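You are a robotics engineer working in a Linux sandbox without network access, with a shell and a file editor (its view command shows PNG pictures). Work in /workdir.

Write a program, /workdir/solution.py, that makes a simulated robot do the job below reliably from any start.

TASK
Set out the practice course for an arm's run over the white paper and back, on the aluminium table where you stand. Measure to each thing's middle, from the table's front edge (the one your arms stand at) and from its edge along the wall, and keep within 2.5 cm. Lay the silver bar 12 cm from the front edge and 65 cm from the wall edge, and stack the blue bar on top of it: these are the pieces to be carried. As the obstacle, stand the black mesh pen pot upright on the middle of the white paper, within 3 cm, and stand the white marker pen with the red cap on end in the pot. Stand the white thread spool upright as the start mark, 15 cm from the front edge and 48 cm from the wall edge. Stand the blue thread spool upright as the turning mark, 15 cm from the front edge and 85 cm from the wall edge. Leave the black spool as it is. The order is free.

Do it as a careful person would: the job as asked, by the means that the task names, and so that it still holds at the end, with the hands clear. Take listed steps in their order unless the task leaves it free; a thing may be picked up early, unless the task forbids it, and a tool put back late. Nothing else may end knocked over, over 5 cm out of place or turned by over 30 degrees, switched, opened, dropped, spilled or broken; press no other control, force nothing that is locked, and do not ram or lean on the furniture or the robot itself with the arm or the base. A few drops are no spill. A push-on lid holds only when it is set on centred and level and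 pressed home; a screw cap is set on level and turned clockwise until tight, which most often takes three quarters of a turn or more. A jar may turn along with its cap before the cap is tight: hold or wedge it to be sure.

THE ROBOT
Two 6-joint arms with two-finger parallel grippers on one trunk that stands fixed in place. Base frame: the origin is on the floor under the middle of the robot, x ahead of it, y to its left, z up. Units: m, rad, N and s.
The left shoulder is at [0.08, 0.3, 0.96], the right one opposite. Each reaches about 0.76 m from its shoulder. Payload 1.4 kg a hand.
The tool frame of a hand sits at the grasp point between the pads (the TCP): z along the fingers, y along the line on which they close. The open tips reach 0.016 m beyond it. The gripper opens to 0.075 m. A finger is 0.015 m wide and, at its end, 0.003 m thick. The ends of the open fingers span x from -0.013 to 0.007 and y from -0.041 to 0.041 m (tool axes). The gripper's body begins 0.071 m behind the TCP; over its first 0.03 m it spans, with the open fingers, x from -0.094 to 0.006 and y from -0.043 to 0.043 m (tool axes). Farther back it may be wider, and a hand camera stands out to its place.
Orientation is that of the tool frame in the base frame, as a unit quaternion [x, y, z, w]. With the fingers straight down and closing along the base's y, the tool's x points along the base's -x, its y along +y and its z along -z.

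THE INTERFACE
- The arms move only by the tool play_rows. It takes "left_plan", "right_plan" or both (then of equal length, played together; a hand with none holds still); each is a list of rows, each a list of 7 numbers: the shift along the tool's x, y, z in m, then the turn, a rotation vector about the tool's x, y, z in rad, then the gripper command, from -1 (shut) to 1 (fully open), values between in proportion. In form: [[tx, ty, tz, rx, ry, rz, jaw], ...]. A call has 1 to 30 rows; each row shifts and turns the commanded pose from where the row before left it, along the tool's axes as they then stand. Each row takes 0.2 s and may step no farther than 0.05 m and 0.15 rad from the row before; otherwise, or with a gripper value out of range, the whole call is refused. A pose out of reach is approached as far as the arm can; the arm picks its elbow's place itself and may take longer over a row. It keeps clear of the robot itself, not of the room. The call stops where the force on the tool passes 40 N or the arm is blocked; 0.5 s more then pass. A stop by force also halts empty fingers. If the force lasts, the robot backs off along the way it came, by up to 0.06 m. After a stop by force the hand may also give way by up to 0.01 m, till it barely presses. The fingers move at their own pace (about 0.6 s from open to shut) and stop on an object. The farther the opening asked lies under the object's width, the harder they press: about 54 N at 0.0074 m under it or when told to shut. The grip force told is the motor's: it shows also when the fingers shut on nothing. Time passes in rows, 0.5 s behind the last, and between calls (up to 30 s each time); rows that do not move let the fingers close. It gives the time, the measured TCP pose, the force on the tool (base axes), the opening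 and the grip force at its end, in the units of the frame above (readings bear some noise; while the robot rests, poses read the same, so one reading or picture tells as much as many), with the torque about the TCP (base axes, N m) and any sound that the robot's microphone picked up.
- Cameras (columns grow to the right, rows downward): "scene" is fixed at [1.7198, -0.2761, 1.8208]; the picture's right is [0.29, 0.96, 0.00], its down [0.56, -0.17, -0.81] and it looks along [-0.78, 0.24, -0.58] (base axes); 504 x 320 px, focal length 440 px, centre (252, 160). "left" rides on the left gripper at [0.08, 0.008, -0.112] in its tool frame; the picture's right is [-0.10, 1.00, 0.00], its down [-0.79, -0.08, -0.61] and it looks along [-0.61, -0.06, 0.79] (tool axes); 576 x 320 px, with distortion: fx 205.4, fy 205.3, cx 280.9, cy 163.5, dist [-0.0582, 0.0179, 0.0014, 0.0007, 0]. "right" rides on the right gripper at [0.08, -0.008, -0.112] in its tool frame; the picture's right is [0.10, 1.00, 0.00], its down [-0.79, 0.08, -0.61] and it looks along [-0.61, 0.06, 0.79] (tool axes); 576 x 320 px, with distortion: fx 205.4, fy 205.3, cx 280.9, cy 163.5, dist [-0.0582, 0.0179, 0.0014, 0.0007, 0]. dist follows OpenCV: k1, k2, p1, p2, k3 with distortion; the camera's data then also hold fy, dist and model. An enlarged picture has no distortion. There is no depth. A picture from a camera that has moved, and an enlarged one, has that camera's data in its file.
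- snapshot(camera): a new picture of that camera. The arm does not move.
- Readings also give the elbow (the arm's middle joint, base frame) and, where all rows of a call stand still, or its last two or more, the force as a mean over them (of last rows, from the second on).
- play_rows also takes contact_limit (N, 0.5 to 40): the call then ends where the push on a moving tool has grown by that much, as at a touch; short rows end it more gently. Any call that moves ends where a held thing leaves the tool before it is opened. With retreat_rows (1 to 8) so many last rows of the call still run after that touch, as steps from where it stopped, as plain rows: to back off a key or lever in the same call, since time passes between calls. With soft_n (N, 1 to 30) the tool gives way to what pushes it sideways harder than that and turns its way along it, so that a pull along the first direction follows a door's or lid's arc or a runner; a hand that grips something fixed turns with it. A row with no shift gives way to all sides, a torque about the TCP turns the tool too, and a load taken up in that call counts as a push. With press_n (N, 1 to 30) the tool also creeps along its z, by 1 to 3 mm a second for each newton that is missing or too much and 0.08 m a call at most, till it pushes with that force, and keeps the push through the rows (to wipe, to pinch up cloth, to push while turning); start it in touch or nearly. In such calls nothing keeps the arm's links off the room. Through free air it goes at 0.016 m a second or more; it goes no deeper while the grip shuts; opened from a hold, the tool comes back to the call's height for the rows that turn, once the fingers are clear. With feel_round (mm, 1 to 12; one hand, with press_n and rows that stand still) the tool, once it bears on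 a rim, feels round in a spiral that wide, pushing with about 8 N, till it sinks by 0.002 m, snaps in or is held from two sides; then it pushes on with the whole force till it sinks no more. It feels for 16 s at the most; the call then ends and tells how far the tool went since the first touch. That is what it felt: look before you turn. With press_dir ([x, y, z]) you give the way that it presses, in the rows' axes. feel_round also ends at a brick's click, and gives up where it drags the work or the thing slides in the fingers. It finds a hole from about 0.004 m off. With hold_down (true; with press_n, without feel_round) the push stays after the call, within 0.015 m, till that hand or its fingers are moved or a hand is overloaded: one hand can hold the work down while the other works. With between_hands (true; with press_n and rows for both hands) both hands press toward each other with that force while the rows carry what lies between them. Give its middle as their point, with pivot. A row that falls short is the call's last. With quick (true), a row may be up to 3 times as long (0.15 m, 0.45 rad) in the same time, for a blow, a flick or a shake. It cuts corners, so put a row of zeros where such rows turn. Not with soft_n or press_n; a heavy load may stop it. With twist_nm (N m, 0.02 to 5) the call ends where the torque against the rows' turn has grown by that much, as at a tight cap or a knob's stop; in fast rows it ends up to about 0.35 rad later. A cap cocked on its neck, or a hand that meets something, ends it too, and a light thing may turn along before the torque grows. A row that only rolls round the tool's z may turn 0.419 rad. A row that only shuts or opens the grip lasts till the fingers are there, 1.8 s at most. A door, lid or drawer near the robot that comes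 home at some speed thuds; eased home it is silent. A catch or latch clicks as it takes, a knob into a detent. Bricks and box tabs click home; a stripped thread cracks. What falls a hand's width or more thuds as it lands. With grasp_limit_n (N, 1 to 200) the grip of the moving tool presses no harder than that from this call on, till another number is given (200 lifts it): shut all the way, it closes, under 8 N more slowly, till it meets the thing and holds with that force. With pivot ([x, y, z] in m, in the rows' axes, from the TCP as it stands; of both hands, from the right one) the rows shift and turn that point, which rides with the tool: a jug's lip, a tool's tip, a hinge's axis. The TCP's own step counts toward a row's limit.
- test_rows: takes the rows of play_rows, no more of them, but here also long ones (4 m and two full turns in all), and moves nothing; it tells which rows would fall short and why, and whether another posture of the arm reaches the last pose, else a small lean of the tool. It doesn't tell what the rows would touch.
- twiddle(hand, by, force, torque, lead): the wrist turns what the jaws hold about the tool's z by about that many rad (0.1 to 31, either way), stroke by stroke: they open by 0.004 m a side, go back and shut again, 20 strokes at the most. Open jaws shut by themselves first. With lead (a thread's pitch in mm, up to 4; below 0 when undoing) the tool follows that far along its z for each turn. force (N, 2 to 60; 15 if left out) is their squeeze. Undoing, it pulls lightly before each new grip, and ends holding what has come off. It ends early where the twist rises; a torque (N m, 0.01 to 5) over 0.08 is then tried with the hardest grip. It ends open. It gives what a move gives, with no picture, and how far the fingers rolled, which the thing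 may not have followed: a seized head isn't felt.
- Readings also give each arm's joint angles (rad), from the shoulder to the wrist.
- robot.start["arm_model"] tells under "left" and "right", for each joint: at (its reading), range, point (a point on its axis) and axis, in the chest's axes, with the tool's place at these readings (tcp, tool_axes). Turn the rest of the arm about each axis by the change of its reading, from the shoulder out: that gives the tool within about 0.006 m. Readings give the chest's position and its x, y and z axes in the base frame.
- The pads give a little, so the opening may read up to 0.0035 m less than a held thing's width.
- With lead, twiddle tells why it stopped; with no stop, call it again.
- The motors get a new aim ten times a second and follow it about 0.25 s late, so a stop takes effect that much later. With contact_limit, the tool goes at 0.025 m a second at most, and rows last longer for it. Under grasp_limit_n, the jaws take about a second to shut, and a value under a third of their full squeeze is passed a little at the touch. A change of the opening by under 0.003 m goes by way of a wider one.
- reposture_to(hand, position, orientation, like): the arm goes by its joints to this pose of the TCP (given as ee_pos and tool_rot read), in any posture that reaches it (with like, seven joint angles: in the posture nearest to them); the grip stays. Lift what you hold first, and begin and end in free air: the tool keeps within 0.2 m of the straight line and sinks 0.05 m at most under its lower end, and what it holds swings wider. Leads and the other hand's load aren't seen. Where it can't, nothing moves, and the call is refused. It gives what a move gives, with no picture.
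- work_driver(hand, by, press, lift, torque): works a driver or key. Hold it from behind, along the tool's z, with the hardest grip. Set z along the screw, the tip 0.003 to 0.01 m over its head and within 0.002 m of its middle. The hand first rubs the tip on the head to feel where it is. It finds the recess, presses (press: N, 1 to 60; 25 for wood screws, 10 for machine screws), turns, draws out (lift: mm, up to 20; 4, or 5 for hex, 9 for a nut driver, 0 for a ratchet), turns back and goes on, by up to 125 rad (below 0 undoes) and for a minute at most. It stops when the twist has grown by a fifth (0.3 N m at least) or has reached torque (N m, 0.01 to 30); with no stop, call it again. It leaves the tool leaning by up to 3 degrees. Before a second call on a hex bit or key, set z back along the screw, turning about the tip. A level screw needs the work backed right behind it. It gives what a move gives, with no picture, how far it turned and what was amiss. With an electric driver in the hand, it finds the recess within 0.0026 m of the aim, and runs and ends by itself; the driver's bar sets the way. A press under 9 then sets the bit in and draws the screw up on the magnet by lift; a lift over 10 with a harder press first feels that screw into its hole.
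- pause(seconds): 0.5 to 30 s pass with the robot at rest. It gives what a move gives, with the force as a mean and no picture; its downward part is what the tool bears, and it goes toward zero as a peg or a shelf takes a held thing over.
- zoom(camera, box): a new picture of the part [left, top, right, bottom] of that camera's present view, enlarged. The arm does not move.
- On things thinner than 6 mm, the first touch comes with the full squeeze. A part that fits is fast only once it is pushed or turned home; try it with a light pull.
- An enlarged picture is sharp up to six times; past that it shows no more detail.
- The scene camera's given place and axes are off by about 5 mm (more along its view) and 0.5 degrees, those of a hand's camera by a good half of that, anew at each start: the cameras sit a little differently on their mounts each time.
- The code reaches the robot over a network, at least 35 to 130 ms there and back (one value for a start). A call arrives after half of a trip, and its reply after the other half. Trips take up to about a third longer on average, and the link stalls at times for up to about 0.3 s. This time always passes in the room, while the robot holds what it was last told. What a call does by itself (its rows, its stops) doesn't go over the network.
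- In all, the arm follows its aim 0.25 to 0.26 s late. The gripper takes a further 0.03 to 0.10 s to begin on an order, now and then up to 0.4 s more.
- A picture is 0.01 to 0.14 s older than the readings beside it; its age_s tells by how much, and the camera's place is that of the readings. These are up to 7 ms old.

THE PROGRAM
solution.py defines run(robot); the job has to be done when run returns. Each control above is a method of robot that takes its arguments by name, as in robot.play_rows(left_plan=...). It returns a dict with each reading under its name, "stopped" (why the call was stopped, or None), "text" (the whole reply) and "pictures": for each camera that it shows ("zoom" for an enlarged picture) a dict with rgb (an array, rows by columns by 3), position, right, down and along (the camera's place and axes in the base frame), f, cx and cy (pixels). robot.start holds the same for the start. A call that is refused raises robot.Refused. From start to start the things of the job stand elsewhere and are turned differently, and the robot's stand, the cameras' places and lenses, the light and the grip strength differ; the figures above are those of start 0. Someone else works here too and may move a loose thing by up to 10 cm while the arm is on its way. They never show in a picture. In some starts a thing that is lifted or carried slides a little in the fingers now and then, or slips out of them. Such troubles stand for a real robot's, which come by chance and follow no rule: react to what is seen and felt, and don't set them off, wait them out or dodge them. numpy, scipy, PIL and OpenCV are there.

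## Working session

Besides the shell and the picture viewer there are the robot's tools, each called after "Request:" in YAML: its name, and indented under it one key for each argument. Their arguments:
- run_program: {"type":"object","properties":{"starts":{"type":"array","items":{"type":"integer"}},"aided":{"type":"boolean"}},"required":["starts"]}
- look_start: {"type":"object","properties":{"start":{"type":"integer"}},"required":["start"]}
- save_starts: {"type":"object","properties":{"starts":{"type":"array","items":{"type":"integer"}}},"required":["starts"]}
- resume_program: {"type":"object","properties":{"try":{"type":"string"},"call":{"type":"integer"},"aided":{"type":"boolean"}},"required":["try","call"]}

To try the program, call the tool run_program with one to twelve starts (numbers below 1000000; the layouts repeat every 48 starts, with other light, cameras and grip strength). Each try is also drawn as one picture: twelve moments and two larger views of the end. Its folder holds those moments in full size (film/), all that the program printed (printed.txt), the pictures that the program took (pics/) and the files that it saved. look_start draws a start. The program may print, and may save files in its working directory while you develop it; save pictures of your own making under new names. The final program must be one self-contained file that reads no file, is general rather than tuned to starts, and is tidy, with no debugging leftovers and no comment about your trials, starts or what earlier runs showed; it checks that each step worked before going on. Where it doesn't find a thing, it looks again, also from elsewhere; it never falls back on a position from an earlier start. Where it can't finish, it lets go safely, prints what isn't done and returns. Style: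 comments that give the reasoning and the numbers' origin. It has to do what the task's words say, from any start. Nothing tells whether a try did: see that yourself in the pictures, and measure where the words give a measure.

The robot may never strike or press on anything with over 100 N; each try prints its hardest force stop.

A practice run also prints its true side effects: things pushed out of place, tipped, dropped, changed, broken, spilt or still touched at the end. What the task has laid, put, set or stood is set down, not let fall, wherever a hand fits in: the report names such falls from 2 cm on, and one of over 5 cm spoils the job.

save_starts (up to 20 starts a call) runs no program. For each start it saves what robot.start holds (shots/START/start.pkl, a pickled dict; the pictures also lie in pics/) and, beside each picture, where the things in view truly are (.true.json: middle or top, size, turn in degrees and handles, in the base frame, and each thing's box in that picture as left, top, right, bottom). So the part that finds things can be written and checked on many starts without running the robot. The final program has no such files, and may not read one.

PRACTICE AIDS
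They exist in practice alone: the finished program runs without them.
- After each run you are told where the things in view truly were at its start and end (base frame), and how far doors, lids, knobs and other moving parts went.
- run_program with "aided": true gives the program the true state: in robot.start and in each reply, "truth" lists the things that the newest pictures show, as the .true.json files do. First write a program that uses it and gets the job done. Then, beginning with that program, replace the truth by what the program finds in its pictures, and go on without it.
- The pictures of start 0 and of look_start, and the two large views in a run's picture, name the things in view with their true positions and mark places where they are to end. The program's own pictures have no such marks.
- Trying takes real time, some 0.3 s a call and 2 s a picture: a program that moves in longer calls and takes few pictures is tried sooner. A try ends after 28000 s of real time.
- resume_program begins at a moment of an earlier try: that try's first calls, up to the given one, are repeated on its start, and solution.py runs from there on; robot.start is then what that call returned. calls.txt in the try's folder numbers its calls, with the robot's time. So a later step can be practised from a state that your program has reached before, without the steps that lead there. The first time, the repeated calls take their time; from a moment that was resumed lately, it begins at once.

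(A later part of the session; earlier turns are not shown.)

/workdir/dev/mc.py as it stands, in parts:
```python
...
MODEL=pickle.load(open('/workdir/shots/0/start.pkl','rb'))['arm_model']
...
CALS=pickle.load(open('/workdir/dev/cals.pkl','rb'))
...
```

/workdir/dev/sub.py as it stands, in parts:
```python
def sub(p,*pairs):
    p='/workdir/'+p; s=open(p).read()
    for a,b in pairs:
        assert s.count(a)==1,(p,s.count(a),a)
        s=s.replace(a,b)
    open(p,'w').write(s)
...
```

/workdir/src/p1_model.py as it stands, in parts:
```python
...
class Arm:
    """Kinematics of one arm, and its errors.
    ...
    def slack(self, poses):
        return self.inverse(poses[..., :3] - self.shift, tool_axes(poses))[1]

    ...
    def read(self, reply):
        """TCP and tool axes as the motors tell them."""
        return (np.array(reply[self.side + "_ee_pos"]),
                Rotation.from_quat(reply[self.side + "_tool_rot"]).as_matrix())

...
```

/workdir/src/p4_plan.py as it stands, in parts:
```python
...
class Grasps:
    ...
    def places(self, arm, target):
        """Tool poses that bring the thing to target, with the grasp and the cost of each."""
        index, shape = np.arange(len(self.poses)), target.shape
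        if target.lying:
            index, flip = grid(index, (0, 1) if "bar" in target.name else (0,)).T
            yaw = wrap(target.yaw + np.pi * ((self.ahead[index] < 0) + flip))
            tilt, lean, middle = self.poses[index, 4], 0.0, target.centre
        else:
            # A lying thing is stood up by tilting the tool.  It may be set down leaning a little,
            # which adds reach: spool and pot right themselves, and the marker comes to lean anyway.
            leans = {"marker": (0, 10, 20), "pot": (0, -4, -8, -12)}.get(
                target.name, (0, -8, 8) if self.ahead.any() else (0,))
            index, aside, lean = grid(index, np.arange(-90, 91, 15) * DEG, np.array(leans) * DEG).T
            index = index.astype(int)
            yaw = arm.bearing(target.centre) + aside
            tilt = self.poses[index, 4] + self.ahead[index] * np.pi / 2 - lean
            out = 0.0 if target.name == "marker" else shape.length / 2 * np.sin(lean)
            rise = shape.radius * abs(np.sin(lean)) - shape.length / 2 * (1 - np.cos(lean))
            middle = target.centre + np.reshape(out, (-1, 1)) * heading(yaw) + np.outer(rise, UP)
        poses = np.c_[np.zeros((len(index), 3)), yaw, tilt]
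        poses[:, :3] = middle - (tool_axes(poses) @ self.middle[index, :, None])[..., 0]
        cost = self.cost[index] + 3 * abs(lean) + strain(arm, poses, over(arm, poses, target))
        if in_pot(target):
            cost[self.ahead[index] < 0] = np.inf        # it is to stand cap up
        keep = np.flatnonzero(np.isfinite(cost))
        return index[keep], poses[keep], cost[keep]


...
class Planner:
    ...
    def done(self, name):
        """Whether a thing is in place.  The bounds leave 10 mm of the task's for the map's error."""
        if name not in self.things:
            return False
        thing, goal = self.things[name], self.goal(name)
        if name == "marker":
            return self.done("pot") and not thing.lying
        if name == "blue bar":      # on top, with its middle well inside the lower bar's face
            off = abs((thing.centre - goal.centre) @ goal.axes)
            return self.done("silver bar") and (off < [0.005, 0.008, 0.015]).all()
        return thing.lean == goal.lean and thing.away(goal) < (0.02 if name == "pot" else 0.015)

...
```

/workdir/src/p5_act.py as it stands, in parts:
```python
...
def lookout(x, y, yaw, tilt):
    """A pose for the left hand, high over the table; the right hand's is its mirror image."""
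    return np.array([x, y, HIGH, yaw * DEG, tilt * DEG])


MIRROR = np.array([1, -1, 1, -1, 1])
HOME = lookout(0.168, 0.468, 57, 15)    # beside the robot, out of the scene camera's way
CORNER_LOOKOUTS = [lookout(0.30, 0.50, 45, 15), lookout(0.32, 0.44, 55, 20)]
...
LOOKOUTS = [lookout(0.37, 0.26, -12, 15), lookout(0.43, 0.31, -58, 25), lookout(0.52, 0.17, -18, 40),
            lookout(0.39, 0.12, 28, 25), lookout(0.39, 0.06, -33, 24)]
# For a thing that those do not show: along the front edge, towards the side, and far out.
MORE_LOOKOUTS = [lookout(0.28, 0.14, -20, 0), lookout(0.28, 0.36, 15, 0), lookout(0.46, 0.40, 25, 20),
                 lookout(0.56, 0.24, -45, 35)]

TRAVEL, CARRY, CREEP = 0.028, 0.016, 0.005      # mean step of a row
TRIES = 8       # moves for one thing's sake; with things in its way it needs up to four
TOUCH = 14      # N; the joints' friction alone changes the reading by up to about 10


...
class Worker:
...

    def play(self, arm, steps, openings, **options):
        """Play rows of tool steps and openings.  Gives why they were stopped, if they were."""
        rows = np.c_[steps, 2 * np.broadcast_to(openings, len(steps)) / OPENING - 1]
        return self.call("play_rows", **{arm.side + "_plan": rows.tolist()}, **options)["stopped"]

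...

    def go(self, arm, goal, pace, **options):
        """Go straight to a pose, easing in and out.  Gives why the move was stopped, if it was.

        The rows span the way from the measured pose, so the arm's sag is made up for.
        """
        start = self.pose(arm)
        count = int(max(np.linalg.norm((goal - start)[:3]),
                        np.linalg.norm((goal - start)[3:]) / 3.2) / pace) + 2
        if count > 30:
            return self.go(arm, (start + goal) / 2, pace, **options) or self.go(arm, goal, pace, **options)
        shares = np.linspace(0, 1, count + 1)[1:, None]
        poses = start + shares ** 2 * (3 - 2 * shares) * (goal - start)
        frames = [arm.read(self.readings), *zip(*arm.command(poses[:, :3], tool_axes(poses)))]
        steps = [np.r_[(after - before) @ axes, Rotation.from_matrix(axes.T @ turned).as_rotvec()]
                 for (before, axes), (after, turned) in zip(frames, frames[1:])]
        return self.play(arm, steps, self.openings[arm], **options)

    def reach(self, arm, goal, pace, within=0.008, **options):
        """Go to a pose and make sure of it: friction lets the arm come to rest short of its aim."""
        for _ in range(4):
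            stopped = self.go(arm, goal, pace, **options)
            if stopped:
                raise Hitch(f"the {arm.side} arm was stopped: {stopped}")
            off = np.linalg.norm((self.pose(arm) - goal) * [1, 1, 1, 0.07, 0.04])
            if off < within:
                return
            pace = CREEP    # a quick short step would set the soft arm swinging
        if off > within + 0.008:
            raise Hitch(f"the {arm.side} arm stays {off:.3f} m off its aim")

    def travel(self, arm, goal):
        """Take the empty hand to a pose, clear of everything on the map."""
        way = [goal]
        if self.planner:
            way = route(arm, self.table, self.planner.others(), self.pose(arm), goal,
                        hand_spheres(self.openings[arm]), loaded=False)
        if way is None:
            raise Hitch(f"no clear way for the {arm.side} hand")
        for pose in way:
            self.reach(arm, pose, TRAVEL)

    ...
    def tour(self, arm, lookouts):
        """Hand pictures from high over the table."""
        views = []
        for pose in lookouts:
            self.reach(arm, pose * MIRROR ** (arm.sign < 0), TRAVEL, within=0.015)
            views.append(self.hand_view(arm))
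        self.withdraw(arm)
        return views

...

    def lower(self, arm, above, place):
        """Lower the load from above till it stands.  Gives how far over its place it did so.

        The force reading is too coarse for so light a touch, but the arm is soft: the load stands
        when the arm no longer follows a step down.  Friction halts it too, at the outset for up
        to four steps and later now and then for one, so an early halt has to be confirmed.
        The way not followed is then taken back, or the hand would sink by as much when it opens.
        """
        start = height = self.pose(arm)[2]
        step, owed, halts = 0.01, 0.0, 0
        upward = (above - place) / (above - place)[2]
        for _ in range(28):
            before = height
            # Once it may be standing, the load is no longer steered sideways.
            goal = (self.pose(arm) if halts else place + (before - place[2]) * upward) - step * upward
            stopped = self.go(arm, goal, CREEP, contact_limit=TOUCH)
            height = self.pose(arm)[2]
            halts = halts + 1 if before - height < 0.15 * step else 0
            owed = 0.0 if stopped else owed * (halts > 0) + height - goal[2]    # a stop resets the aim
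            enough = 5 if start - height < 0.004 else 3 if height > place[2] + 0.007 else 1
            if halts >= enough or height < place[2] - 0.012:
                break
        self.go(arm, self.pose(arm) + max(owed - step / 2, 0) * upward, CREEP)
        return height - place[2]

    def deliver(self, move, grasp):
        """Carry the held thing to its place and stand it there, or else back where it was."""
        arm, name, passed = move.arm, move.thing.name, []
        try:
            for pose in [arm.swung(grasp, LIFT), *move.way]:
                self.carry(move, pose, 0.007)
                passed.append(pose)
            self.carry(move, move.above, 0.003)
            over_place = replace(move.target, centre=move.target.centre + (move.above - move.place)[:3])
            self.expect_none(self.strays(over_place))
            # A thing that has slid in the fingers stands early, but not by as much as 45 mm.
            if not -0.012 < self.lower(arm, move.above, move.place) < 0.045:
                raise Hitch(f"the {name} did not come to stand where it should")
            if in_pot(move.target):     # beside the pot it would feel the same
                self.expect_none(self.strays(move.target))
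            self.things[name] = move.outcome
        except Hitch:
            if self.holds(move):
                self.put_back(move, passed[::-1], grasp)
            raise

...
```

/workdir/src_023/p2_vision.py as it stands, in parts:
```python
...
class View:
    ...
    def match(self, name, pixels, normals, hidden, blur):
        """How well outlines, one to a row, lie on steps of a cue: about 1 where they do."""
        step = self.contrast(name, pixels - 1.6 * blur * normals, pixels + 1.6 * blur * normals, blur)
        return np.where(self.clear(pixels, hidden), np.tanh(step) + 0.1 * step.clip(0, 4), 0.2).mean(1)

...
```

```bash
cd /workdir && grep -h "#CYC" runs/024_start157/printed.txt | head -20; cat dev/story.py; cat dev/t32.py; cat dev/t33.py
```

```text
import sys,re
for run in sys.argv[1:]:
    print('==',run); last=set()
    for l in open(f'/workdir/runs/{run}/dbg.txt'):
        l=l.rstrip()
        if ' MAP ' in l:
            items=re.findall(r'[a-z ]+\(.*?\)',l.split('s ',1)[1]); key=lambda s:(s.split('(')[0].strip(),)+tuple(round(float(x)*50) for x in re.findall(r'-?\d\.\d+',s))
            new=[i.strip() for i in items if key(i) not in last]; last={key(i) for i in items}
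            print(l.split()[0],'MAP',l.split()[2],' '.join(new),'MISSING %d'%(8-len(items)) if 'MISSING' in l else '')
        elif 'LOWERED' in l: print('    low',l.split()[-1],end='; ')
        elif not l.startswith('  #'): print(l[:150])
"""paper displacement by phase"""
exec(open('/workdir/dev/rl.py').read())
import re
for run in sorted(sum([glob.glob('runs/%s_*'%a) for a in sys.argv[1:]],[])):
    try: L=pickle.load(open(run+'/log.pkl','rb'))
    except Exception: continue
    P={};Q={}
    for x in L:
        if x[1] in('zoom','snapshot'):
            for t in x[3].get('truth',[]):
                n=tname(t)
                if n=='paper': P[x[0]]=np.array(t['centre'])[:2]*1000
                if n=='pot': Q[x[0]]=np.r_[np.array(t['centre'])[:2]*1000,t.get('tilt',0)]
    if not P: continue
    at=lambda D,n:D[min([k for k in D if k>=n],default=max(D))]
    moves=[]
    for l in open(run+'/dbg.txt'):
        m=re.match(r'\s*#(\d+) (.*)',l)
        if not m: continue
        n=int(m[1]); r=m[2]
        if r.startswith('MOVE'): moves.append(dict(n=n,name=r.split(' ',3)[3].split('(')[0].strip(),arm=r.split()[2][0],tilt=re.search(r'tilt (\S+)',r)[1]))
        elif moves and r.startswith('PEEK'): moves[-1][r.split()[1]]=n
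        elif moves and r.startswith('LOWERED'): moves[-1]['low']=r.split()[1]
        elif moves and r.startswith('MAP'): moves[-1].setdefault('end',n-3)
    out=[]
    for m in moves:
        if 'lowered' not in m or 'above' not in m or 'end' not in m or 'gripped' not in m: continue
        d=[at(P,b)-at(P,a) for a,b in((m['n']-3,m['above']),(m['above'],m['lowered']),(m['lowered'],m['end']))]
        if m['name']=='pot' or np.abs(d).max()>4:
            f=lambda v:'(%d,%d)'%tuple(v[:2])
            out.append(f"{m['name'][:3]} {m['arm']}{m['tilt']} lift{f(d[0])}"+(f" low{m.get('low')} t{at(Q,m['lowered'])[2]:.0f} press{f(d[1])} rel{f(d[2])} pot{f(at(Q,m['end'])-at(Q,m['lowered']))} off{f(at(Q,m['end'])[:2]-at(P,m['end']))}" if m['name']!='silver' else ''))
    print(run[5:],'TOTAL',(P[max(P)]-P[min(P)]).round(),' | '.join(out))
"""joint changes in lowering steps"""
exec(open('/workdir/dev/rl.py').read())
import re
free=[];cont=[];first=[]
for run in sorted(sum([glob.glob('runs/%s_*'%a) for a in sys.argv[1:]],[])):
    L={x[0]:x for x in pickle.load(open(run+'/log.pkl','rb')) if x[1]=='play_rows'}
    seq=[]
    for n in sorted(L):
        x=L[n]
        if 'contact_limit' in x[2]: seq.append(n)
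        elif seq:
            side='left' if 'left_plan' in L[seq[0]][2] else 'right'
            prev=max(k for k in L if k<seq[0]); ns=[prev]+seq
            J=np.degrees([np.array(L[k][3][side+'_joint angles'])[[1,3,4]] for k in ns]); Z=np.array([L[k][3][side+'_ee_pos'][2] for k in ns])*1000
            dJ=np.diff(J,axis=0); dZ=-np.diff(Z); w=L[seq[0]][3][side+'_grip_width']
            if w>.0005:
                for i in range(len(seq)):
                    if dZ[i]<1.5:
                        row=np.r_[dZ[i],dJ[i],bool(L[seq[i]][3]['stopped']),i,1000*w]
                        if dZ[i:].sum()>5: free.append(row)
                        elif i==0 or dZ[i-1]>=1.5: first.append(np.r_[row,dJ[i-1]])
                        else: cont.append(row)
            seq=[]
np.set_printoptions(precision=2)
for n,a in(('free',free),('first contact halt',first),('later contact',cont)):
    a=np.array(a); print(n,len(a)); a=a[a[:,4]==0]
    print(np.percentile(a[:,:4],[0,5,25,50,75,95,100],axis=0).T)
a=np.array(free); print(a[a[:,5]>1]); print(np.array(cont))
```

```bash
cd /workdir && cat > dev/t34.py <<'EOF'
import glob,re,sys,numpy as np
rows=[]
for f in sorted(glob.glob('runs/024_*/dbg.txt')):
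    for l in open(f):
        m=re.match(r'#CYC (\d+) (\w)(-?\d+) lean(-?\d+) lift\((-?\d+),(-?\d+)\) low(-?\d+) \[(.*?)\] err\((-?\d+),(-?\d+)\)(-?\d+) h(-?\d+) t([\d.]+) press\((-?\d+),(-?\d+)\) rel\((-?\d+),(-?\d+)\) pot\((-?\d+),(-?\d+)\) sink(-?\d+)(.*)',l)
        if m:
            g=m.groups(); rows.append([int(f.split('start')[1].split('/')[0]),int(g[0]),int(g[2]),int(g[3]),int(g[6]),int(g[10]),float(g[12]),*map(int,g[13:19]),'SLIDE' in g[20]])
a=np.array(rows,float); print(len(a))
np.set_printoptions(precision=1,suppress=True,linewidth=160)
b=a[a[:,-1]==0]
for lean in (0,4):
    c=b[b[:,3]==lean]; print('lean',lean,len(c),'tilt pct',np.percentile(c[:,6],[0,10,25,50,75,90,100]))
for lo,hi in((0,1),(1,2),(2,3),(3,4),(4,6),(6,9),(9,20)):
    c=b[(b[:,6]>=lo)&(b[:,6]<hi)]
    if len(c): print(lo,hi,len(c),'pot move',np.percentile(np.hypot(c[:,11],c[:,12]),[50,90,100]),'paper',np.percentile(np.hypot(c[:,9]+c[:,7],c[:,10]+c[:,8]),[50,90,100]))
print(a[np.hypot(a[:,11],a[:,12])>10])
EOF
python3 dev/t34.py; grep -h "#CYC" runs/024_start159/dbg.txt | head -16
```

```text
137
lean 0 70 tilt pct [1.  1.  2.  2.  3.  4.1 6. ]
lean 4 35 tilt pct [ 1.  5.  5.  6.  8. 10. 90.]
1 2 14 pot move [0.5 1.  1.4] paper [ 1.  11.3 52.6]
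2 3 23 pot move [ 1.   3.5 71.3] paper [ 1.4  9.1 45.6]
3 4 19 pot move [1.4 3.4 5.7] paper [3.2 5.3 7.2]
4 6 27 pot move [2.2 3.8 4.5] paper [ 2.2  4.3 12.5]
6 9 16 pot move [3.1 5.1 6.7] paper [4.5 7.  8.1]
9 20 5 pot move [ 5.8  9.7 11.4] paper [ 9.  10.7 11.2]
[[160.   3.  50.   0.   2.   1.   2.   2.   1.  -2.   2.   3. -25.   1.]
 [161.   5.  55.   4.   1.   1.  11.   0.   0. -10.  -5. -11.  -3.   0.]
 [163.   6.  50.   0.  22.   4.   2. -42.  16.   4.   1.   6.  71.   0.]]
#CYC 0 l50 lean0 lift(-2,0) low1 [6s,13s,2,3s,0s,0] err(-3,0)-1 h1 t2 press(-3,2) rel(0,1) pot(0,0) sink6
#CYC 1 l50 lean0 lift(-9,-1) low7 [3s,8s,6s,0s,1,0,-1] err(-5,1)-0 h2 t2 press(-1,3) rel(0,2) pot(0,2) sink-2
#CYC 2 l50 lean4 lift(-23,10) low-3 [3,2,7,9,8,0,0] err(3,-1)0 h5 t8 press(0,0) rel(-7,4) pot(-6,3) sink0
#CYC 3 l50 lean0 lift(-3,5) low2 [2,4s,10s,11,0,0] err(4,0)1 h2 t3 press(4,-1) rel(-1,3) pot(-1,1) sink1
#CYC 4 l50 lean0 lift(-1,2) low0 [4,2,10,8,5,0,-1] err(5,-1)1 h1 t2 press(0,-1) rel(0,2) pot(-1,-1) sink-3
#CYC 5 l50 lean4 lift(1,-3) low-4 [1,3,13,9,5,1,-1] err(3,0)0 h5 t8 press(0,0) rel(0,1) pot(-4,1) sink-0
#CYC 6 l50 lean0 lift(1,-5) low17 [0,2,6,0,1,1,-2] err(11,-1)4 h1 t2 press(40,-19) rel(1,-1) pot(2,0) sink-5
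```

```bash
cd /workdir && python3 - <<'EOF'
import sys; sys.path.insert(0,'dev')
from sub import *
s=open('src/p5_act.py').read()
a=s.index('    def lower(self, arm, above, place):'); b=s.index('    def deliver(self')
s=s[:a]+'''    def lower(self, arm, above, place):
        """Lower the load from above till it stands.  Gives how far over its place it did so.

        The force reading is too coarse for so light a touch, but the arm is soft: the load stands
        when the arm no longer follows a step down.  The joints' friction can swallow the first two
        steps, so these do not count.  Pressing on would walk the paper along, so a halt is only
        confirmed by further steps where a mistake would let the load fall 2 cm or more.
        The way not followed is then taken back, or the hand would sink by as much when it opens.
        """
        height, upward = self.pose(arm)[2], (above - place) / (above - place)[2]
        step, owed, halted, halts = 0.01, 0.0, False, 0
        for count in range(28):
            before = height
            # Once it may be standing, the load is no longer steered sideways.
            goal = (self.pose(arm) if halted else place + (before - place[2]) * upward) - step * upward
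            stopped = self.go(arm, goal, CREEP)
            height = self.pose(arm)[2]
            halted = before - height < 0.3 * step
            halts = halts + 1 if halted and count >= 2 else 0
            owed = 0.0 if stopped else owed * halted + height - goal[2]     # a stop resets the aim
            if halts > np.digitize(height - place[2], (0.02, 0.04)) or height < place[2] - 0.012:
                break
        self.go(arm, self.pose(arm) + max(owed - step / 2, 0) * upward, CREEP)
        return height - place[2]

'''+s[b:]
open('src/p5_act.py','w').write(s)
sub('src/p5_act.py',
('''TOUCH = 14      # N; the joints' friction alone changes the reading by up to about 10
''',''),
('''    def play(self, arm, steps, openings, **options):''','''    def play(self, arm, steps, openings):'''),
('''**{arm.side + "_plan": rows.tolist()}, **options)["stopped"]''','''**{arm.side + "_plan": rows.tolist()})["stopped"]'''),
('''    def go(self, arm, goal, pace, **options):''','''    def go(self, arm, goal, pace):'''),
('''self.go(arm, (start + goal) / 2, pace, **options) or self.go(arm, goal, pace, **options)''','''self.go(arm, (start + goal) / 2, pace) or self.go(arm, goal, pace)'''),
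('''self.openings[arm], **options)''','''self.openings[arm])'''),
('''within=0.008, **options):''','''within=0.008):'''),
('''stopped = self.go(arm, goal, pace, **options)''','''stopped = self.go(arm, goal, pace)'''),
('''        """Hand pictures from high over the table."""
        views = []
        for pose in lookouts:
            self.reach(arm, pose * MIRROR ** (arm.sign < 0), TRAVEL, within=0.015)
''','''        """Hand pictures from high over the table.  One from short of its lookout serves as well."""
        views = []
        for pose in lookouts:
            with suppress(Hitch):
                self.reach(arm, pose * MIRROR ** (arm.sign < 0), TRAVEL, within=0.015)
'''),
('''lookout(0.28, 0.14, -20, 0), lookout(0.28, 0.36, 15, 0)''','''lookout(0.29, 0.14, -20, 10), lookout(0.29, 0.36, 15, 10)'''))
sub('src/p4_plan.py',
('''            leans = {"marker": (0, 10, 20), "pot": (0, -4, -8, -12)}.get(''','''            # The pot always is: let go quite flat on the paper, it is apt to jump.
            leans = {"marker": (0, 10, 20), "pot": (-4, -8, -12)}.get('''),
('''(0.02 if name == "pot" else 0.015)''','''(0.023 if name == "pot" else 0.015)'''))
EOF
./build.sh; cat dev/mc.py; cat dev/rl.py
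```

```text
1825 solution.py
"""planner Monte Carlo: mc.py first last [disturb]"""
import os; os.environ['OMP_NUM_THREADS']='1'
exec(open('/workdir/dev/rl.py').read())
import time
MODEL=pickle.load(open('/workdir/shots/0/start.pkl','rb'))['arm_model']
if not os.path.exists('/workdir/dev/cals.pkl'):
    pickle.dump([views(os.path.basename(r))[-1][2]['arms'] for r in sorted(glob.glob('/workdir/runs/01[23]_*'))],open('/workdir/dev/cals.pkl','wb'))
CALS=pickle.load(open('/workdir/dev/cals.pkl','rb'))
STANDS=[(.312,.744)]*6+[(.312,.694)]*2+[(.312,.644)]*2+[(.312,.794)]*2+[(.362,.744)]*4+[(.362,.794)]*2+[(.362,.694)]*2
R={'blue spool':(.12,.21,.9,1.1),'blue bar':(.23,.345,.34,.46),'marker':(.04,.19,.41,.67),'white spool':(.08,.145,.75,.875),'pot':(.245,.415,.84,.99),'silver bar':(.35,.37,.63,.66)}
def layout(seed):
    g=np.random.default_rng(seed); st=STANDS[g.integers(len(STANDS))]
    if os.environ.get('FAR'): st=(.362,.644)
    table=Table(np.array([*st,.85]),0.)
    T={'paper':resting('paper',table.point(.358,.642),0.,0.),'black spool':resting('black spool',table.point(.289,.249),0.,0.)}
    for n,(a,b,c,d) in R.items():
        while True:
            t=resting(n,table.point(g.uniform(a,b),g.uniform(c,d)),2*DEG if n=='silver bar' else g.uniform(-np.pi,np.pi),SHAPES[n].rests[0])
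            if room(table,[o for k,o in T.items() if k!='paper'],surface(t))>.02 and table.measure(surface(t))[:,0].min()>0: break
        T[n]=t
    arms=[Arm(s,MODEL[s]) for s in('left','right')]; cal=CALS[g.integers(len(CALS))]
    for a in arms: a.offsets,a.shift,a.mount=cal[a.side]
    return Planner(arms,table,T),g
def show(P,t): m=P.table.measure(t.centre); return f"({m[0]:.2f},{m[1]:.2f}"+(f",{np.degrees(wrap(t.yaw)):.0f})" if t.lying else ')')
def sim(seed,disturb=False,stop=None):
    P,g=layout(seed); T=P.things; out=[]; when=g.integers(6) if disturb else -1; tries=Counter(); worst=0
    for k in range(30):
        if k==stop: return P
        t0=time.time(); m=P.next_move([n for n in ORDER if tries[n]<TRIES]); worst=max(worst,time.time()-t0)
        if m is None: break
        tries[P.made_way_for or m.thing.name]+=1
        if k==when:
            for _ in range(100):
                t=m.thing.shifted(*g.uniform(.05,.09)*heading(g.uniform(0,6.283))[:2])
                if room(P.table,P.others(t.name),surface(t))>.01 and P.table.measure(surface(t))[:,0].min()>0.0: break
            T[t.name]=t; out.append('!'+t.name+show(P,t)); continue
        t=m.outcome
        if t.name=='marker' and not t.lying: t=replace(t,lean=.3)
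        T[t.name]=t
        out.append(f"{m.arm.side[0].upper()}:{t.name.split()[0][:2]}{t.name.split()[-1][0]}{'' if P.done(t.name) else '*'+show(P,t)} t{np.degrees(m.grasp[4]):.0f}"+(f" sk{np.degrees(wrap(m.grasp[3]-m.thing.yaw,np.pi)):.0f}" if m.thing.lying and abs(wrap(m.grasp[3]-m.thing.yaw,np.pi))>.01 else ''))
    return P,[n for n in ORDER if not P.done(n)],out,worst
if __name__=='__main__':
    dist=os.environ.get('D')
    seeds=range(int(sys.argv[1]),int(sys.argv[2])) if not os.environ.get('L') else map(int,sys.argv[1:])
    for seed in seeds:
        P,left,out,worst=sim(seed,dist)
        print(seed,'FAIL' if left else 'ok',len(out),f'{worst:.0f}s',P.table.corner[:2],' '.join(n+show(P,P.things[n]) for n in left),'::',' | '.join(out),flush=True)
"""load logged views of a run"""
import pickle,glob,sys,numpy as np,cv2
for f in sorted(glob.glob('/workdir/src/p*.py')): exec(open(f).read())
np.set_printoptions(precision=3,suppress=True,linewidth=200)
TN={'raw aluminium bar':'silver bar','finished anodised bar':'blue bar','pen pot':'pot','marker pen':'marker','sheet of paper':'paper','thread spool':'black spool'}
def tname(t):
    if t['name']=='part-used thread spool': return 'white spool' if sorted(t['size'])[0]>0.05 else 'blue spool'
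    return TN.get(t['name'])
def views(run):
    L=pickle.load(open(f'/workdir/runs/{run}/log.pkl','rb')); out=[]; tr={}
    for x in L:
        if x[1] in('zoom','snapshot'):
            for t in x[3].get('truth',[]):
                if tname(t): tr[tname(t)]=t
                elif 'table top' in t['name']: tr['table']=t
        if x[1]=='view': out.append((x[0],x[2],x[3],dict(tr)))
    return out
def mkview(run,name,d):
    rgb=cv2.imread(f'/workdir/runs/{run}/{name}.jpg')[...,::-1]
    v=View(dict(rgb=rgb,right=d['axes'][:,0],down=d['axes'][:,1],along=d['axes'][:,2],position=d['place'],f=d['focal'][0],fy=d['focal'][1],cx=d['middle'][0],cy=d['middle'][1],dist=d['distortion']))
    v.given=d['given']; v.blind=np.unpackbits(d['blind'])[:rgb.shape[0]*rgb.shape[1]].reshape(rgb.shape[:2]).copy()
    return v
def things(d): return {k:Thing(*t) for k,t in d['things'].items()}
def draw(v,ths,table=None,scale=1,crop=None,blind=True):
    im=v.rgb[...,::-1].clip(0,255).astype(np.uint8).copy()
    if blind: im[v.blind>0]=(im[v.blind>0]*0.7+[40,0,40]).astype(np.uint8)
    im=cv2.resize(im,None,fx=scale,fy=scale,interpolation=cv2.INTER_CUBIC)
    dot=lambda p,c:[cv2.circle(im,tuple(np.round((q+.5)*scale-.5).astype(int).tolist()),0 if scale<2 else 1,c,-1) for q in p if abs(q).max()<5000]
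    for t in ths:
        for cue,c,n in t.parts():
            if v.in_front(c): dot(v.traced(c,n)[1],(0,255,0))
    if table:
        for pts in (table.point(0,np.arange(0,1.2,.02)),table.point(np.arange(0,.5,.02),0)):
            dot(v.pixels(pts[(pts-v.place)@v.axes[:,2]>.03]),(0,0,255))
    if crop is not None:
        c,r=crop; p=((v.pixels(c)+.5)*scale).astype(int); im=im[max(0,p[1]-r):p[1]+r,max(0,p[0]-r):p[0]+r]
    return im
```

```bash
cd /workdir && cat > dev/t35.py <<'EOF'
exec(open('/workdir/dev/mc.py').read().split("if __name__")[0])
for name,LS in (('home',[HOME]),('corner',CORNER_LOOKOUTS),('look',LOOKOUTS),('more',MORE_LOOKOUTS)):
    for p in LS:
        s=[]
        for cal in CALS:
            for side in('left','right'):
                a=Arm(side,MODEL[side]); a.offsets,a.shift,a.mount=cal[side]
                s.append(a.slack(p*MIRROR**(a.sign<0)))
        print(name,p.round(2),np.percentile(s,[0,10,50]).round(3))
EOF
python3 dev/t35.py; (python3 dev/mc.py 0 60 > /tmp/mc_a.txt 2>&1 &)
```

```text
home [0.17 0.47 1.03 0.99 0.26] [0.149 0.176 0.225]
corner [0.3  0.5  1.03 0.79 0.26] [0.184 0.21  0.281]
corner [0.32 0.44 1.03 0.96 0.35] [0.244 0.275 0.341]
look [ 0.37  0.26  1.03 -0.21  0.26] [0.179 0.209 0.281]
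look [ 0.43  0.31  1.03 -1.01  0.44] [0.082 0.108 0.195]
look [ 0.52  0.17  1.03 -0.31  0.7 ] [0.66  0.702 0.792]
look [0.39 0.12 1.03 0.49 0.44] [0.09  0.137 0.207]
look [ 0.39  0.06  1.03 -0.58  0.42] [0.283 0.329 0.414]
more [ 0.29  0.14  1.03 -0.35  0.17] [0.093 0.123 0.188]
more [0.29 0.36 1.03 0.26 0.17] [0.108 0.131 0.188]
more [0.46 0.4  1.03 0.44 0.35] [0.137 0.181 0.288]
more [ 0.56  0.24  1.03 -0.79  0.61] [-0.204 -0.001  0.322]
```

```bash
cd /workdir && sed -i 's/lookout(0.56, 0.24, -45, 35)/lookout(0.55, 0.22, -38, 37)/' src/p5_act.py && python3 dev/t35.py | tail -1 && ./build.sh
```

```text
more [ 0.55  0.22  1.03 -0.66  0.65] [0.33  0.406 0.532]
1825 solution.py
```

Request:
run_program:
  starts: [192,193,195,197,198,201,202,203,210,214,217,221]
  aided: true

```text
start 192: the program ran to its end; ended at 487 s after 442 calls; force stops 0; side effects: none; picture: runs/025_start192/film.png
truly, at the start (base frame, m): raw aluminium bar middle [0.712, 0.091, 0.863], turned -88.0 degrees; aluminium table top top [0.871, 0.146, 0.85], turned -90.0 degrees; finished anodised bar middle [0.688, 0.397, 0.862], turned 64.0 degrees; pen pot middle [0.743, -0.13, 0.899], turned 177.0 degrees; sheet of paper middle [0.718, 0.102, 0.85]; marker pen middle [0.501, 0.274, 0.859], turned -155.0 degrees; part-used thread spool middle [0.464, -0.03, 0.895], turned 70.0 degrees; part-used thread spool middle [0.479, -0.347, 0.895], turned 0.0 degrees; computer plug middle [0.43, -0.55, 0.838], turned -90.0 degrees; thread spool middle [0.647, 0.495, 0.895], turned -90.0 degrees; power lead middle [0.636, -0.551, 0.836]
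truly, at the end (base frame, m): raw aluminium bar middle [0.483, 0.093, 0.862], turned -89.0 degrees; aluminium table top top [0.871, 0.146, 0.85], turned -90.0 degrees; finished anodised bar middle [0.485, 0.092, 0.887], turned 91.0 degrees; pen pot middle [0.711, 0.103, 0.899], turned -151.0 degrees; sheet of paper middle [0.713, 0.101, 0.85]; marker pen middle [0.723, 0.096, 0.919], turned -18.0 degrees; part-used thread spool middle [0.512, 0.266, 0.895], turned 105.0 degrees; part-used thread spool middle [0.509, -0.105, 0.895], turned 30.0 degrees; computer plug middle [0.43, -0.55, 0.838], turned -90.0 degrees
truly, parts that move: main switch turns from 0 (shut) to 90 (open) degrees: 90 at the start, 90 to 90 on the way, 90 at the end; feeder ram slides from 0 (shut) to 124 (open) mm: 0 at the start, 0 to 0 on the way, 0 at the end
The course is set out.

start 193: the program ran to its end; ended at 507 s after 441 calls; force stops 0; side effects: none; picture: runs/025_start193/film.png
truly, at the start (base frame, m): raw aluminium bar middle [0.667, 0.05, 0.863], turned -87.0 degrees; aluminium table top top [0.822, 0.096, 0.85], turned -90.0 degrees; finished anodised bar middle [0.544, 0.287, 0.862], turned 40.0 degrees; pen pot middle [0.598, -0.197, 0.899], turned -89.0 degrees; sheet of paper middle [0.668, 0.052, 0.85]; marker pen middle [0.381, 0.201, 0.859], turned -148.0 degrees; part-used thread spool middle [0.41, -0.114, 0.895], turned 13.0 degrees; part-used thread spool middle [0.468, -0.236, 0.895], turned -15.0 degrees; thread spool middle [0.597, 0.445, 0.895], turned -90.0 degrees; computer plug middle [0.38, -0.6, 0.838], turned -90.0 degrees; power lead middle [0.586, -0.601, 0.836]
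truly, at the end (base frame, m): raw aluminium bar middle [0.43, 0.041, 0.862], turned -90.0 degrees; aluminium table top top [0.822, 0.096, 0.85], turned -90.0 degrees; finished anodised bar middle [0.43, 0.038, 0.887], turned 89.0 degrees; pen pot middle [0.665, 0.057, 0.899], turned -41.0 degrees; sheet of paper middle [0.661, 0.053, 0.85]; marker pen middle [0.664, 0.056, 0.922], turned -20.0 degrees; part-used thread spool middle [0.456, 0.213, 0.895], turned 51.0 degrees; part-used thread spool middle [0.458, -0.154, 0.895], turned -3.0 degrees; computer plug middle [0.38, -0.6, 0.838], turned -90.0 degrees; thread spool middle [0.597, 0.445, 0.895], turned -90.0 degrees
truly, parts that move: main switch turns from 0 (shut) to 90 (open) degrees: 90 at the start, 90 to 90 on the way, 90 at the end
The course is set out.

start 195: the program ran to its end; ended at 548 s after 461 calls; force stops 0; side effects: none; picture: runs/025_start195/film.png
truly, at the start (base frame, m): raw aluminium bar middle [0.67, 0.096, 0.863], turned -87.0 degrees; aluminium table top top [0.822, 0.146, 0.85], turned -90.0 degrees; finished anodised bar middle [0.557, 0.392, 0.862], turned -83.0 degrees; pen pot middle [0.559, -0.186, 0.899], turned -172.0 degrees; sheet of paper middle [0.668, 0.102, 0.85]; marker pen middle [0.423, 0.233, 0.859], turned 70.0 degrees; part-used thread spool middle [0.432, -0.074, 0.895], turned 25.0 degrees; part-used thread spool middle [0.448, -0.351, 0.895], turned -12.0 degrees; computer plug middle [0.38, -0.55, 0.838], turned -90.0 degrees; thread spool middle [0.597, 0.495, 0.895], turned -90.0 degrees; power lead middle [0.586, -0.551, 0.836]; keyboard lead middle [0.624, -0.603, 0.82]
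truly, at the end (base frame, m): raw aluminium bar middle [0.431, 0.091, 0.862], turned -90.0 degrees; aluminium table top top [0.822, 0.146, 0.85], turned -90.0 degrees; finished anodised bar middle [0.432, 0.091, 0.887], turned -90.0 degrees; pen pot middle [0.674, 0.105, 0.899], turned -152.0 degrees; sheet of paper middle [0.671, 0.103, 0.85]; marker pen middle [0.685, 0.099, 0.919], turned -18.0 degrees; part-used thread spool middle [0.46, 0.259, 0.895], turned 65.0 degrees; part-used thread spool middle [0.457, -0.108, 0.895], turned 21.0 degrees; computer plug middle [0.38, -0.55, 0.838], turned -90.0 degrees; thread spool middle [0.597, 0.495, 0.895], turned -90.0 degrees
truly, parts that move: main switch turns from 0 (shut) to 90 (open) degrees: 90 at the start, 90 to 90 on the way, 90 at the end; feeder ram slides from 0 (shut) to 124 (open) mm: 0 at the start, 0 to 0 on the way, 0 at the end; escape key slides from 0 (shut) to 3 (open) mm: -0 at the start, -0 to -0 on the way, -0 at the end
The course is set out.

start 197: the program ran to its end; ended at 574 s after 496 calls; force stops 0; side effects: none; picture: runs/025_start197/film.png
truly, at the start (base frame, m): raw aluminium bar middle [0.676, 0.01, 0.863], turned -87.0 degrees; aluminium table top top [0.822, 0.046, 0.85], turned -90.0 degrees; finished anodised bar middle [0.575, 0.304, 0.862], turned 111.0 degrees; pen pot middle [0.643, -0.212, 0.899], turned -178.0 degrees; sheet of paper middle [0.668, 0.002, 0.85]; marker pen middle [0.427, 0.14, 0.859], turned 58.0 degrees; part-used thread spool middle [0.423, -0.143, 0.895], turned -49.0 degrees; part-used thread spool middle [0.442, -0.267, 0.895], turned -46.0 degrees; thread spool middle [0.597, 0.395, 0.895], turned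 -90.0 degrees; main switch middle [0.22, 0.48, 0.748], turned to 90.0 degrees (shut 0.0, open 90.0); power lead middle [0.586, -0.651, 0.836]
truly, at the end (base frame, m): raw aluminium bar middle [0.433, -0.005, 0.862], turned -90.0 degrees; aluminium table top top [0.822, 0.046, 0.85], turned -90.0 degrees; finished anodised bar middle [0.432, -0.009, 0.887], turned 90.0 degrees; pen pot middle [0.658, 0.002, 0.899], turned -174.0 degrees; sheet of paper middle [0.661, -0.001, 0.85]; marker pen middle [0.67, -0.005, 0.919], turned -24.0 degrees; part-used thread spool middle [0.462, 0.159, 0.895], turned -5.0 degrees; part-used thread spool middle [0.46, -0.209, 0.895], turned -34.0 degrees; main switch middle [0.22, 0.48, 0.748], turned to 90.0 degrees (shut 0.0, open 90.0); computer plug middle [0.38, -0.65, 0.838], turned -90.0 degrees
truly, parts that move: main switch turns from 0 (shut) to 90 (open) degrees: 90 at the start, 90 to 90 on the way, 90 at the end; feeder ram slides from 0 (shut) to 124 (open) mm: 0 at the start, 0 to 0 on the way, 0 at the end
Looking again: the blue bar slipped out
Looking again: no longer where it was: white spool
Looking again: no longer where it was: blue spool
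The course is set out.

start 198: the program ran to its end; ended at 537 s after 524 calls; force stops 0; side effects: none; picture: runs/025_start198/film.png
truly, at the start (base frame, m): raw aluminium bar middle [0.663, 0.104, 0.863], turned -88.0 degrees; aluminium table top top [0.822, 0.146, 0.85], turned -90.0 degrees; finished anodised bar middle [0.608, 0.304, 0.862], turned 141.0 degrees; pen pot middle [0.681, -0.122, 0.899], turned -6.0 degrees; sheet of paper middle [0.668, 0.102, 0.85]; marker pen middle [0.473, 0.206, 0.859], turned -91.0 degrees; part-used thread spool middle [0.411, -0.128, 0.895], turned 35.0 degrees; part-used thread spool middle [0.467, -0.346, 0.895], turned -102.0 degrees; computer plug middle [0.38, -0.55, 0.838], turned -90.0 degrees; thread spool middle [0.597, 0.495, 0.895], turned -90.0 degrees; power lead middle [0.586, -0.551, 0.836]; keyboard lead middle [0.624, -0.603, 0.82]
truly, at the end (base frame, m): raw aluminium bar middle [0.433, 0.096, 0.862], turned -90.0 degrees; aluminium table top top [0.822, 0.146, 0.85], turned -90.0 degrees; finished anodised bar middle [0.433, 0.096, 0.887], turned 91.0 degrees; pen pot middle [0.672, 0.103, 0.899], turned -18.0 degrees; sheet of paper middle [0.669, 0.097, 0.85]; marker pen middle [0.678, 0.1, 0.915], turned -18.0 degrees; part-used thread spool middle [0.462, 0.264, 0.895], turned 78.0 degrees; part-used thread spool middle [0.46, -0.106, 0.895], turned -70.0 degrees; computer plug middle [0.38, -0.55, 0.838], turned -90.0 degrees
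truly, parts that move: main switch turns from 0 (shut) to 90 (open) degrees: 90 at the start, 90 to 90 on the way, 90 at the end; feeder ram slides from 0 (shut) to 124 (open) mm: 0 at the start, 0 to 0 on the way, 0 at the end; escape key slides from 0 (shut) to 3 (open) mm: -0 at the start, -0 to -0 on the way, -0 at the end
Looking again: the pot slipped out
The course is set out.

start 201: the program ran to its end; ended at 536 s after 562 calls; force stops 0; side effects: none; picture: runs/025_start201/film.png
truly, at the start (base frame, m): raw aluminium bar middle [0.669, 0.098, 0.863], turned -87.0 degrees; aluminium table top top [0.822, 0.146, 0.85], turned -90.0 degrees; finished anodised bar middle [0.595, 0.355, 0.862], turned -77.0 degrees; pen pot middle [0.7, -0.131, 0.899], turned 107.0 degrees; sheet of paper middle [0.668, 0.102, 0.85]; marker pen middle [0.483, 0.167, 0.859], turned 19.0 degrees; part-used thread spool middle [0.405, -0.078, 0.895], turned -13.0 degrees; part-used thread spool middle [0.463, -0.167, 0.895], turned -42.0 degrees; thread spool middle [0.597, 0.495, 0.895], turned -90.0 degrees; power lead middle [0.586, -0.551, 0.836]; keyboard lead middle [0.624, -0.603, 0.82]
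truly, at the end (base frame, m): raw aluminium bar middle [0.431, 0.1, 0.862], turned -89.0 degrees; aluminium table top top [0.822, 0.146, 0.85], turned -90.0 degrees; finished anodised bar middle [0.436, 0.101, 0.887], turned -90.0 degrees; pen pot middle [0.664, 0.099, 0.899], turned 154.0 degrees; sheet of paper middle [0.666, 0.1, 0.85]; marker pen middle [0.674, 0.097, 0.918], turned -22.0 degrees; part-used thread spool middle [0.453, 0.267, 0.895], turned 31.0 degrees; part-used thread spool middle [0.459, -0.102, 0.895], turned -34.0 degrees; computer plug middle [0.38, -0.55, 0.838], turned -90.0 degrees
truly, parts that move: main switch turns from 0 (shut) to 90 (open) degrees: 90 at the start, 90 to 90 on the way, 90 at the end; feeder ram slides from 0 (shut) to 124 (open) mm: 0 at the start, 0 to 0 on the way, 0 at the end
Looking again: no longer where it was: blue bar
The course is set out.

start 202: the program ran to its end; ended at 550 s after 478 calls; force stops 0; side effects: paper was pushed out of place; picture: runs/025_start202/film.png
truly, at the start (base frame, m): raw aluminium bar middle [0.676, 0.11, 0.863], turned -87.0 degrees; aluminium table top top [0.822, 0.146, 0.85], turned -90.0 degrees; finished anodised bar middle [0.652, 0.313, 0.862], turned -65.0 degrees; pen pot middle [0.698, -0.101, 0.899], turned 88.0 degrees; sheet of paper middle [0.668, 0.102, 0.85]; marker pen middle [0.447, 0.304, 0.859], turned 16.0 degrees; part-used thread spool middle [0.393, -0.084, 0.895], turned -76.0 degrees; part-used thread spool middle [0.45, -0.242, 0.895], turned 137.0 degrees; computer plug middle [0.38, -0.55, 0.838], turned -90.0 degrees; thread spool middle [0.597, 0.495, 0.895], turned -90.0 degrees; power lead middle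 [0.586, -0.551, 0.836]; keyboard lead middle [0.624, -0.603, 0.82]
truly, at the end (base frame, m): raw aluminium bar middle [0.432, 0.091, 0.862], turned -90.0 degrees; aluminium table top top [0.822, 0.146, 0.85], turned -90.0 degrees; finished anodised bar middle [0.432, 0.089, 0.887], turned -89.0 degrees; pen pot middle [0.686, -0.03, 0.899], turned 86.0 degrees; sheet of paper middle [0.685, -0.038, 0.85]; marker pen middle [0.698, -0.037, 0.919], turned -31.0 degrees; part-used thread spool middle [0.461, 0.262, 0.895], turned -32.0 degrees; part-used thread spool middle [0.458, -0.106, 0.895], turned 155.0 degrees; computer plug middle [0.38, -0.55, 0.838], turned -90.0 degrees
truly, parts that move: main switch turns from 0 (shut) to 90 (open) degrees: 90 at the start, 90 to 90 on the way, 90 at the end; feeder ram slides from 0 (shut) to 124 (open) mm: 0 at the start, 0 to 0 on the way, 0 at the end
Looking again: no longer where it was: white spool
The course is set out.

start 203: the program ran to its end; ended at 473 s after 415 calls; force stops 0; side effects: none; picture: runs/025_start203/film.png
truly, at the start (base frame, m): raw aluminium bar middle [0.668, 0.096, 0.863], turned -87.0 degrees; aluminium table top top [0.822, 0.146, 0.85], turned -90.0 degrees; finished anodised bar middle [0.585, 0.362, 0.862], turned -63.0 degrees; pen pot middle [0.582, -0.187, 0.899], turned -173.0 degrees; sheet of paper middle [0.668, 0.102, 0.85]; marker pen middle [0.431, 0.158, 0.859], turned -162.0 degrees; part-used thread spool middle [0.404, -0.024, 0.895], turned -115.0 degrees; part-used thread spool middle [0.433, -0.249, 0.895], turned 110.0 degrees; computer plug middle [0.38, -0.55, 0.838], turned -90.0 degrees; thread spool middle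 [0.597, 0.495, 0.895], turned -90.0 degrees; power lead middle [0.586, -0.551, 0.836]; keyboard lead middle [0.624, -0.603, 0.82]
truly, at the end (base frame, m): raw aluminium bar middle [0.43, 0.09, 0.862], turned -89.0 degrees; aluminium table top top [0.822, 0.146, 0.85], turned -90.0 degrees; finished anodised bar middle [0.433, 0.088, 0.887], turned -88.0 degrees; pen pot middle [0.669, 0.107, 0.899], turned -160.0 degrees; sheet of paper middle [0.671, 0.106, 0.85]; marker pen middle [0.681, 0.104, 0.919], turned -15.0 degrees; part-used thread spool middle [0.457, 0.261, 0.895], turned -78.0 degrees; part-used thread spool middle [0.459, -0.109, 0.895], turned 128.0 degrees; computer plug middle [0.38, -0.55, 0.838], turned -90.0 degrees
truly, parts that move: main switch turns from 0 (shut) to 90 (open) degrees: 90 at the start, 90 to 90 on the way, 90 at the end; feeder ram slides from 0 (shut) to 124 (open) mm: 0 at the start, 0 to 0 on the way, 0 at the end
The course is set out.

start 210: the program ran to its end; ended at 600 s after 514 calls; force stops 0; side effects: none; picture: runs/025_start210/film.png
truly, at the start (base frame, m): raw aluminium bar middle [0.663, 0.093, 0.863], turned -88.0 degrees; aluminium table top top [0.822, 0.146, 0.85], turned -90.0 degrees; finished anodised bar middle [0.621, 0.372, 0.862], turned -28.0 degrees; pen pot middle [0.68, -0.159, 0.899], turned -179.0 degrees; sheet of paper middle [0.668, 0.102, 0.85]; marker pen middle [0.446, 0.161, 0.859], turned 98.0 degrees; part-used thread spool middle [0.413, -0.125, 0.895], turned -22.0 degrees; part-used thread spool middle [0.452, -0.335, 0.895], turned 123.0 degrees; computer plug middle [0.38, -0.55, 0.838], turned -90.0 degrees; thread spool middle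 [0.597, 0.495, 0.895], turned -90.0 degrees; power lead middle [0.586, -0.551, 0.836]; keyboard lead middle [0.624, -0.603, 0.82]
truly, at the end (base frame, m): raw aluminium bar middle [0.433, 0.09, 0.862], turned -90.0 degrees; aluminium table top top [0.822, 0.146, 0.85], turned -90.0 degrees; finished anodised bar middle [0.435, 0.089, 0.887], turned -89.0 degrees; pen pot middle [0.684, 0.089, 0.899], turned -142.0 degrees; sheet of paper middle [0.681, 0.088, 0.85]; marker pen middle [0.697, 0.083, 0.919], turned -22.0 degrees; part-used thread spool middle [0.464, 0.263, 0.895], turned 40.0 degrees; part-used thread spool middle [0.456, -0.108, 0.895], turned 154.0 degrees; computer plug middle [0.38, -0.55, 0.838], turned -90.0 degrees
truly, parts that move: main switch turns from 0 (shut) to 90 (open) degrees: 90 at the start, 90 to 90 on the way, 90 at the end; feeder ram slides from 0 (shut) to 124 (open) mm: 0 at the start, 0 to 0 on the way, 0 at the end; escape key slides from 0 (shut) to 3 (open) mm: -0 at the start, -0 to -0 on the way, -0 at the end
Looking again: no longer where it was: white spool
Looking again: the right arm was stopped: stopped in row 13 (right hand): the held thing left the tool; the commanded pose is now the measured one
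Looking again: the pot slipped out
The course is set out.

start 214: the program ran to its end; ended at 509 s after 459 calls; force stops 0; side effects: none; picture: runs/025_start214/film.png
truly, at the start (base frame, m): raw aluminium bar middle [0.659, 0.089, 0.863], turned -87.0 degrees; aluminium table top top [0.822, 0.146, 0.85], turned -90.0 degrees; finished anodised bar middle [0.555, 0.319, 0.862], turned 177.0 degrees; pen pot middle [0.595, -0.205, 0.899], turned -90.0 degrees; sheet of paper middle [0.668, 0.102, 0.85]; marker pen middle [0.415, 0.178, 0.859], turned 175.0 degrees; part-used thread spool middle [0.411, -0.121, 0.895], turned -57.0 degrees; part-used thread spool middle [0.489, -0.342, 0.895], turned -114.0 degrees; computer plug middle [0.38, -0.55, 0.838], turned -90.0 degrees; thread spool middle [0.597, 0.495, 0.895], turned -90.0 degrees; power lead middle [0.586, -0.551, 0.836]; keyboard lead middle [0.624, -0.603, 0.82]
truly, at the end (base frame, m): raw aluminium bar middle [0.428, 0.09, 0.862], turned -90.0 degrees; aluminium table top top [0.822, 0.146, 0.85], turned -90.0 degrees; finished anodised bar middle [0.427, 0.091, 0.887], turned 89.0 degrees; pen pot middle [0.68, 0.106, 0.899], turned -67.0 degrees; sheet of paper middle [0.668, 0.101, 0.85]; marker pen middle [0.692, 0.1, 0.919], turned -17.0 degrees; part-used thread spool middle [0.46, 0.26, 0.895], turned -12.0 degrees; part-used thread spool middle [0.46, -0.107, 0.895], turned -82.0 degrees; computer plug middle [0.38, -0.55, 0.838], turned -90.0 degrees
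truly, parts that move: main switch turns from 0 (shut) to 90 (open) degrees: 90 at the start, 90 to 90 on the way, 90 at the end; escape key slides from 0 (shut) to 3 (open) mm: -0 at the start, -0 to -0 on the way, -0 at the end; f-one key slides from 0 (shut) to 3 (open) mm: -0 at the start, -0 to -0 on the way, -0 at the end
The course is set out.

start 217: the program ran to its end; ended at 424 s after 382 calls; force stops 0; side effects: none; picture: runs/025_start217/film.png
truly, at the start (base frame, m): raw aluminium bar middle [0.674, -0.006, 0.863], turned -87.0 degrees; aluminium table top top [0.822, 0.046, 0.85], turned -90.0 degrees; finished anodised bar middle [0.652, 0.276, 0.862], turned 84.0 degrees; pen pot middle [0.657, -0.25, 0.899], turned -87.0 degrees; sheet of paper middle [0.668, 0.002, 0.85]; marker pen middle [0.495, 0.014, 0.859], turned 75.0 degrees; part-used thread spool middle [0.445, -0.196, 0.895], turned -136.0 degrees; part-used thread spool middle [0.476, -0.375, 0.895], turned 159.0 degrees; thread spool middle [0.597, 0.395, 0.895], turned -90.0 degrees; computer plug middle [0.38, -0.65, 0.838], turned -90.0 degrees
truly, at the end (base frame, m): raw aluminium bar middle [0.432, 0.0, 0.862], turned -89.0 degrees; aluminium table top top [0.822, 0.046, 0.85], turned -90.0 degrees; finished anodised bar middle [0.43, -0.002, 0.887], turned 90.0 degrees; pen pot middle [0.671, 0.002, 0.899], turned -46.0 degrees; sheet of paper middle [0.669, 0.002, 0.85]; marker pen middle [0.683, -0.001, 0.919], turned -16.0 degrees; part-used thread spool middle [0.46, 0.167, 0.895], turned -101.0 degrees; part-used thread spool middle [0.459, -0.204, 0.895], turned -177.0 degrees; computer plug middle [0.38, -0.65, 0.838],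 turned -90.0 degrees
truly, parts that move: main switch turns from 0 (shut) to 90 (open) degrees: 90 at the start, 90 to 90 on the way, 90 at the end; feeder ram slides from 0 (shut) to 124 (open) mm: 0 at the start, 0 to 0 on the way, 0 at the end
The course is set out.

start 221: the program ran to its end; ended at 667 s after 563 calls; force stops 0; side effects: none; picture: runs/025_start221/film.png
truly, at the start (base frame, m): raw aluminium bar middle [0.665, 0.049, 0.863], turned -87.0 degrees; aluminium table top top [0.822, 0.096, 0.85], turned -90.0 degrees; finished anodised bar middle [0.592, 0.272, 0.862], turned 58.0 degrees; pen pot middle [0.604, -0.2, 0.899], turned 179.0 degrees; sheet of paper middle [0.668, 0.052, 0.85]; marker pen middle [0.419, 0.142, 0.859], turned 32.0 degrees; part-used thread spool middle [0.422, -0.067, 0.895], turned -139.0 degrees; part-used thread spool middle [0.48, -0.215, 0.895], turned -43.0 degrees; thread spool middle [0.597, 0.445, 0.895], turned -90.0 degrees; computer plug middle [0.38, -0.6, 0.838], turned -90.0 degrees; power lead middle [0.586, -0.601, 0.836]; keyboard lead middle [0.624, -0.653, 0.82]
truly, at the end (base frame, m): raw aluminium bar middle [0.43, 0.045, 0.862], turned -90.0 degrees; aluminium table top top [0.822, 0.096, 0.85], turned -90.0 degrees; finished anodised bar middle [0.43, 0.045, 0.887], turned 89.0 degrees; pen pot middle [0.666, 0.045, 0.899], turned 98.0 degrees; sheet of paper middle [0.657, 0.05, 0.85]; marker pen middle [0.677, 0.039, 0.919], turned -23.0 degrees; part-used thread spool middle [0.456, 0.216, 0.895], turned -105.0 degrees; part-used thread spool middle [0.459, -0.152, 0.895], turned -34.0 degrees; computer plug middle [0.38, -0.6, 0.838], turned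 -90.0 degrees
truly, parts that move: main switch turns from 0 (shut) to 90 (open) degrees: 90 at the start, 90 to 90 on the way, 90 at the end; feeder ram slides from 0 (shut) to 124 (open) mm: 0 at the start, 0 to 0 on the way, 0 at the end
Looking again: the pot slipped out
The course is set out.
```

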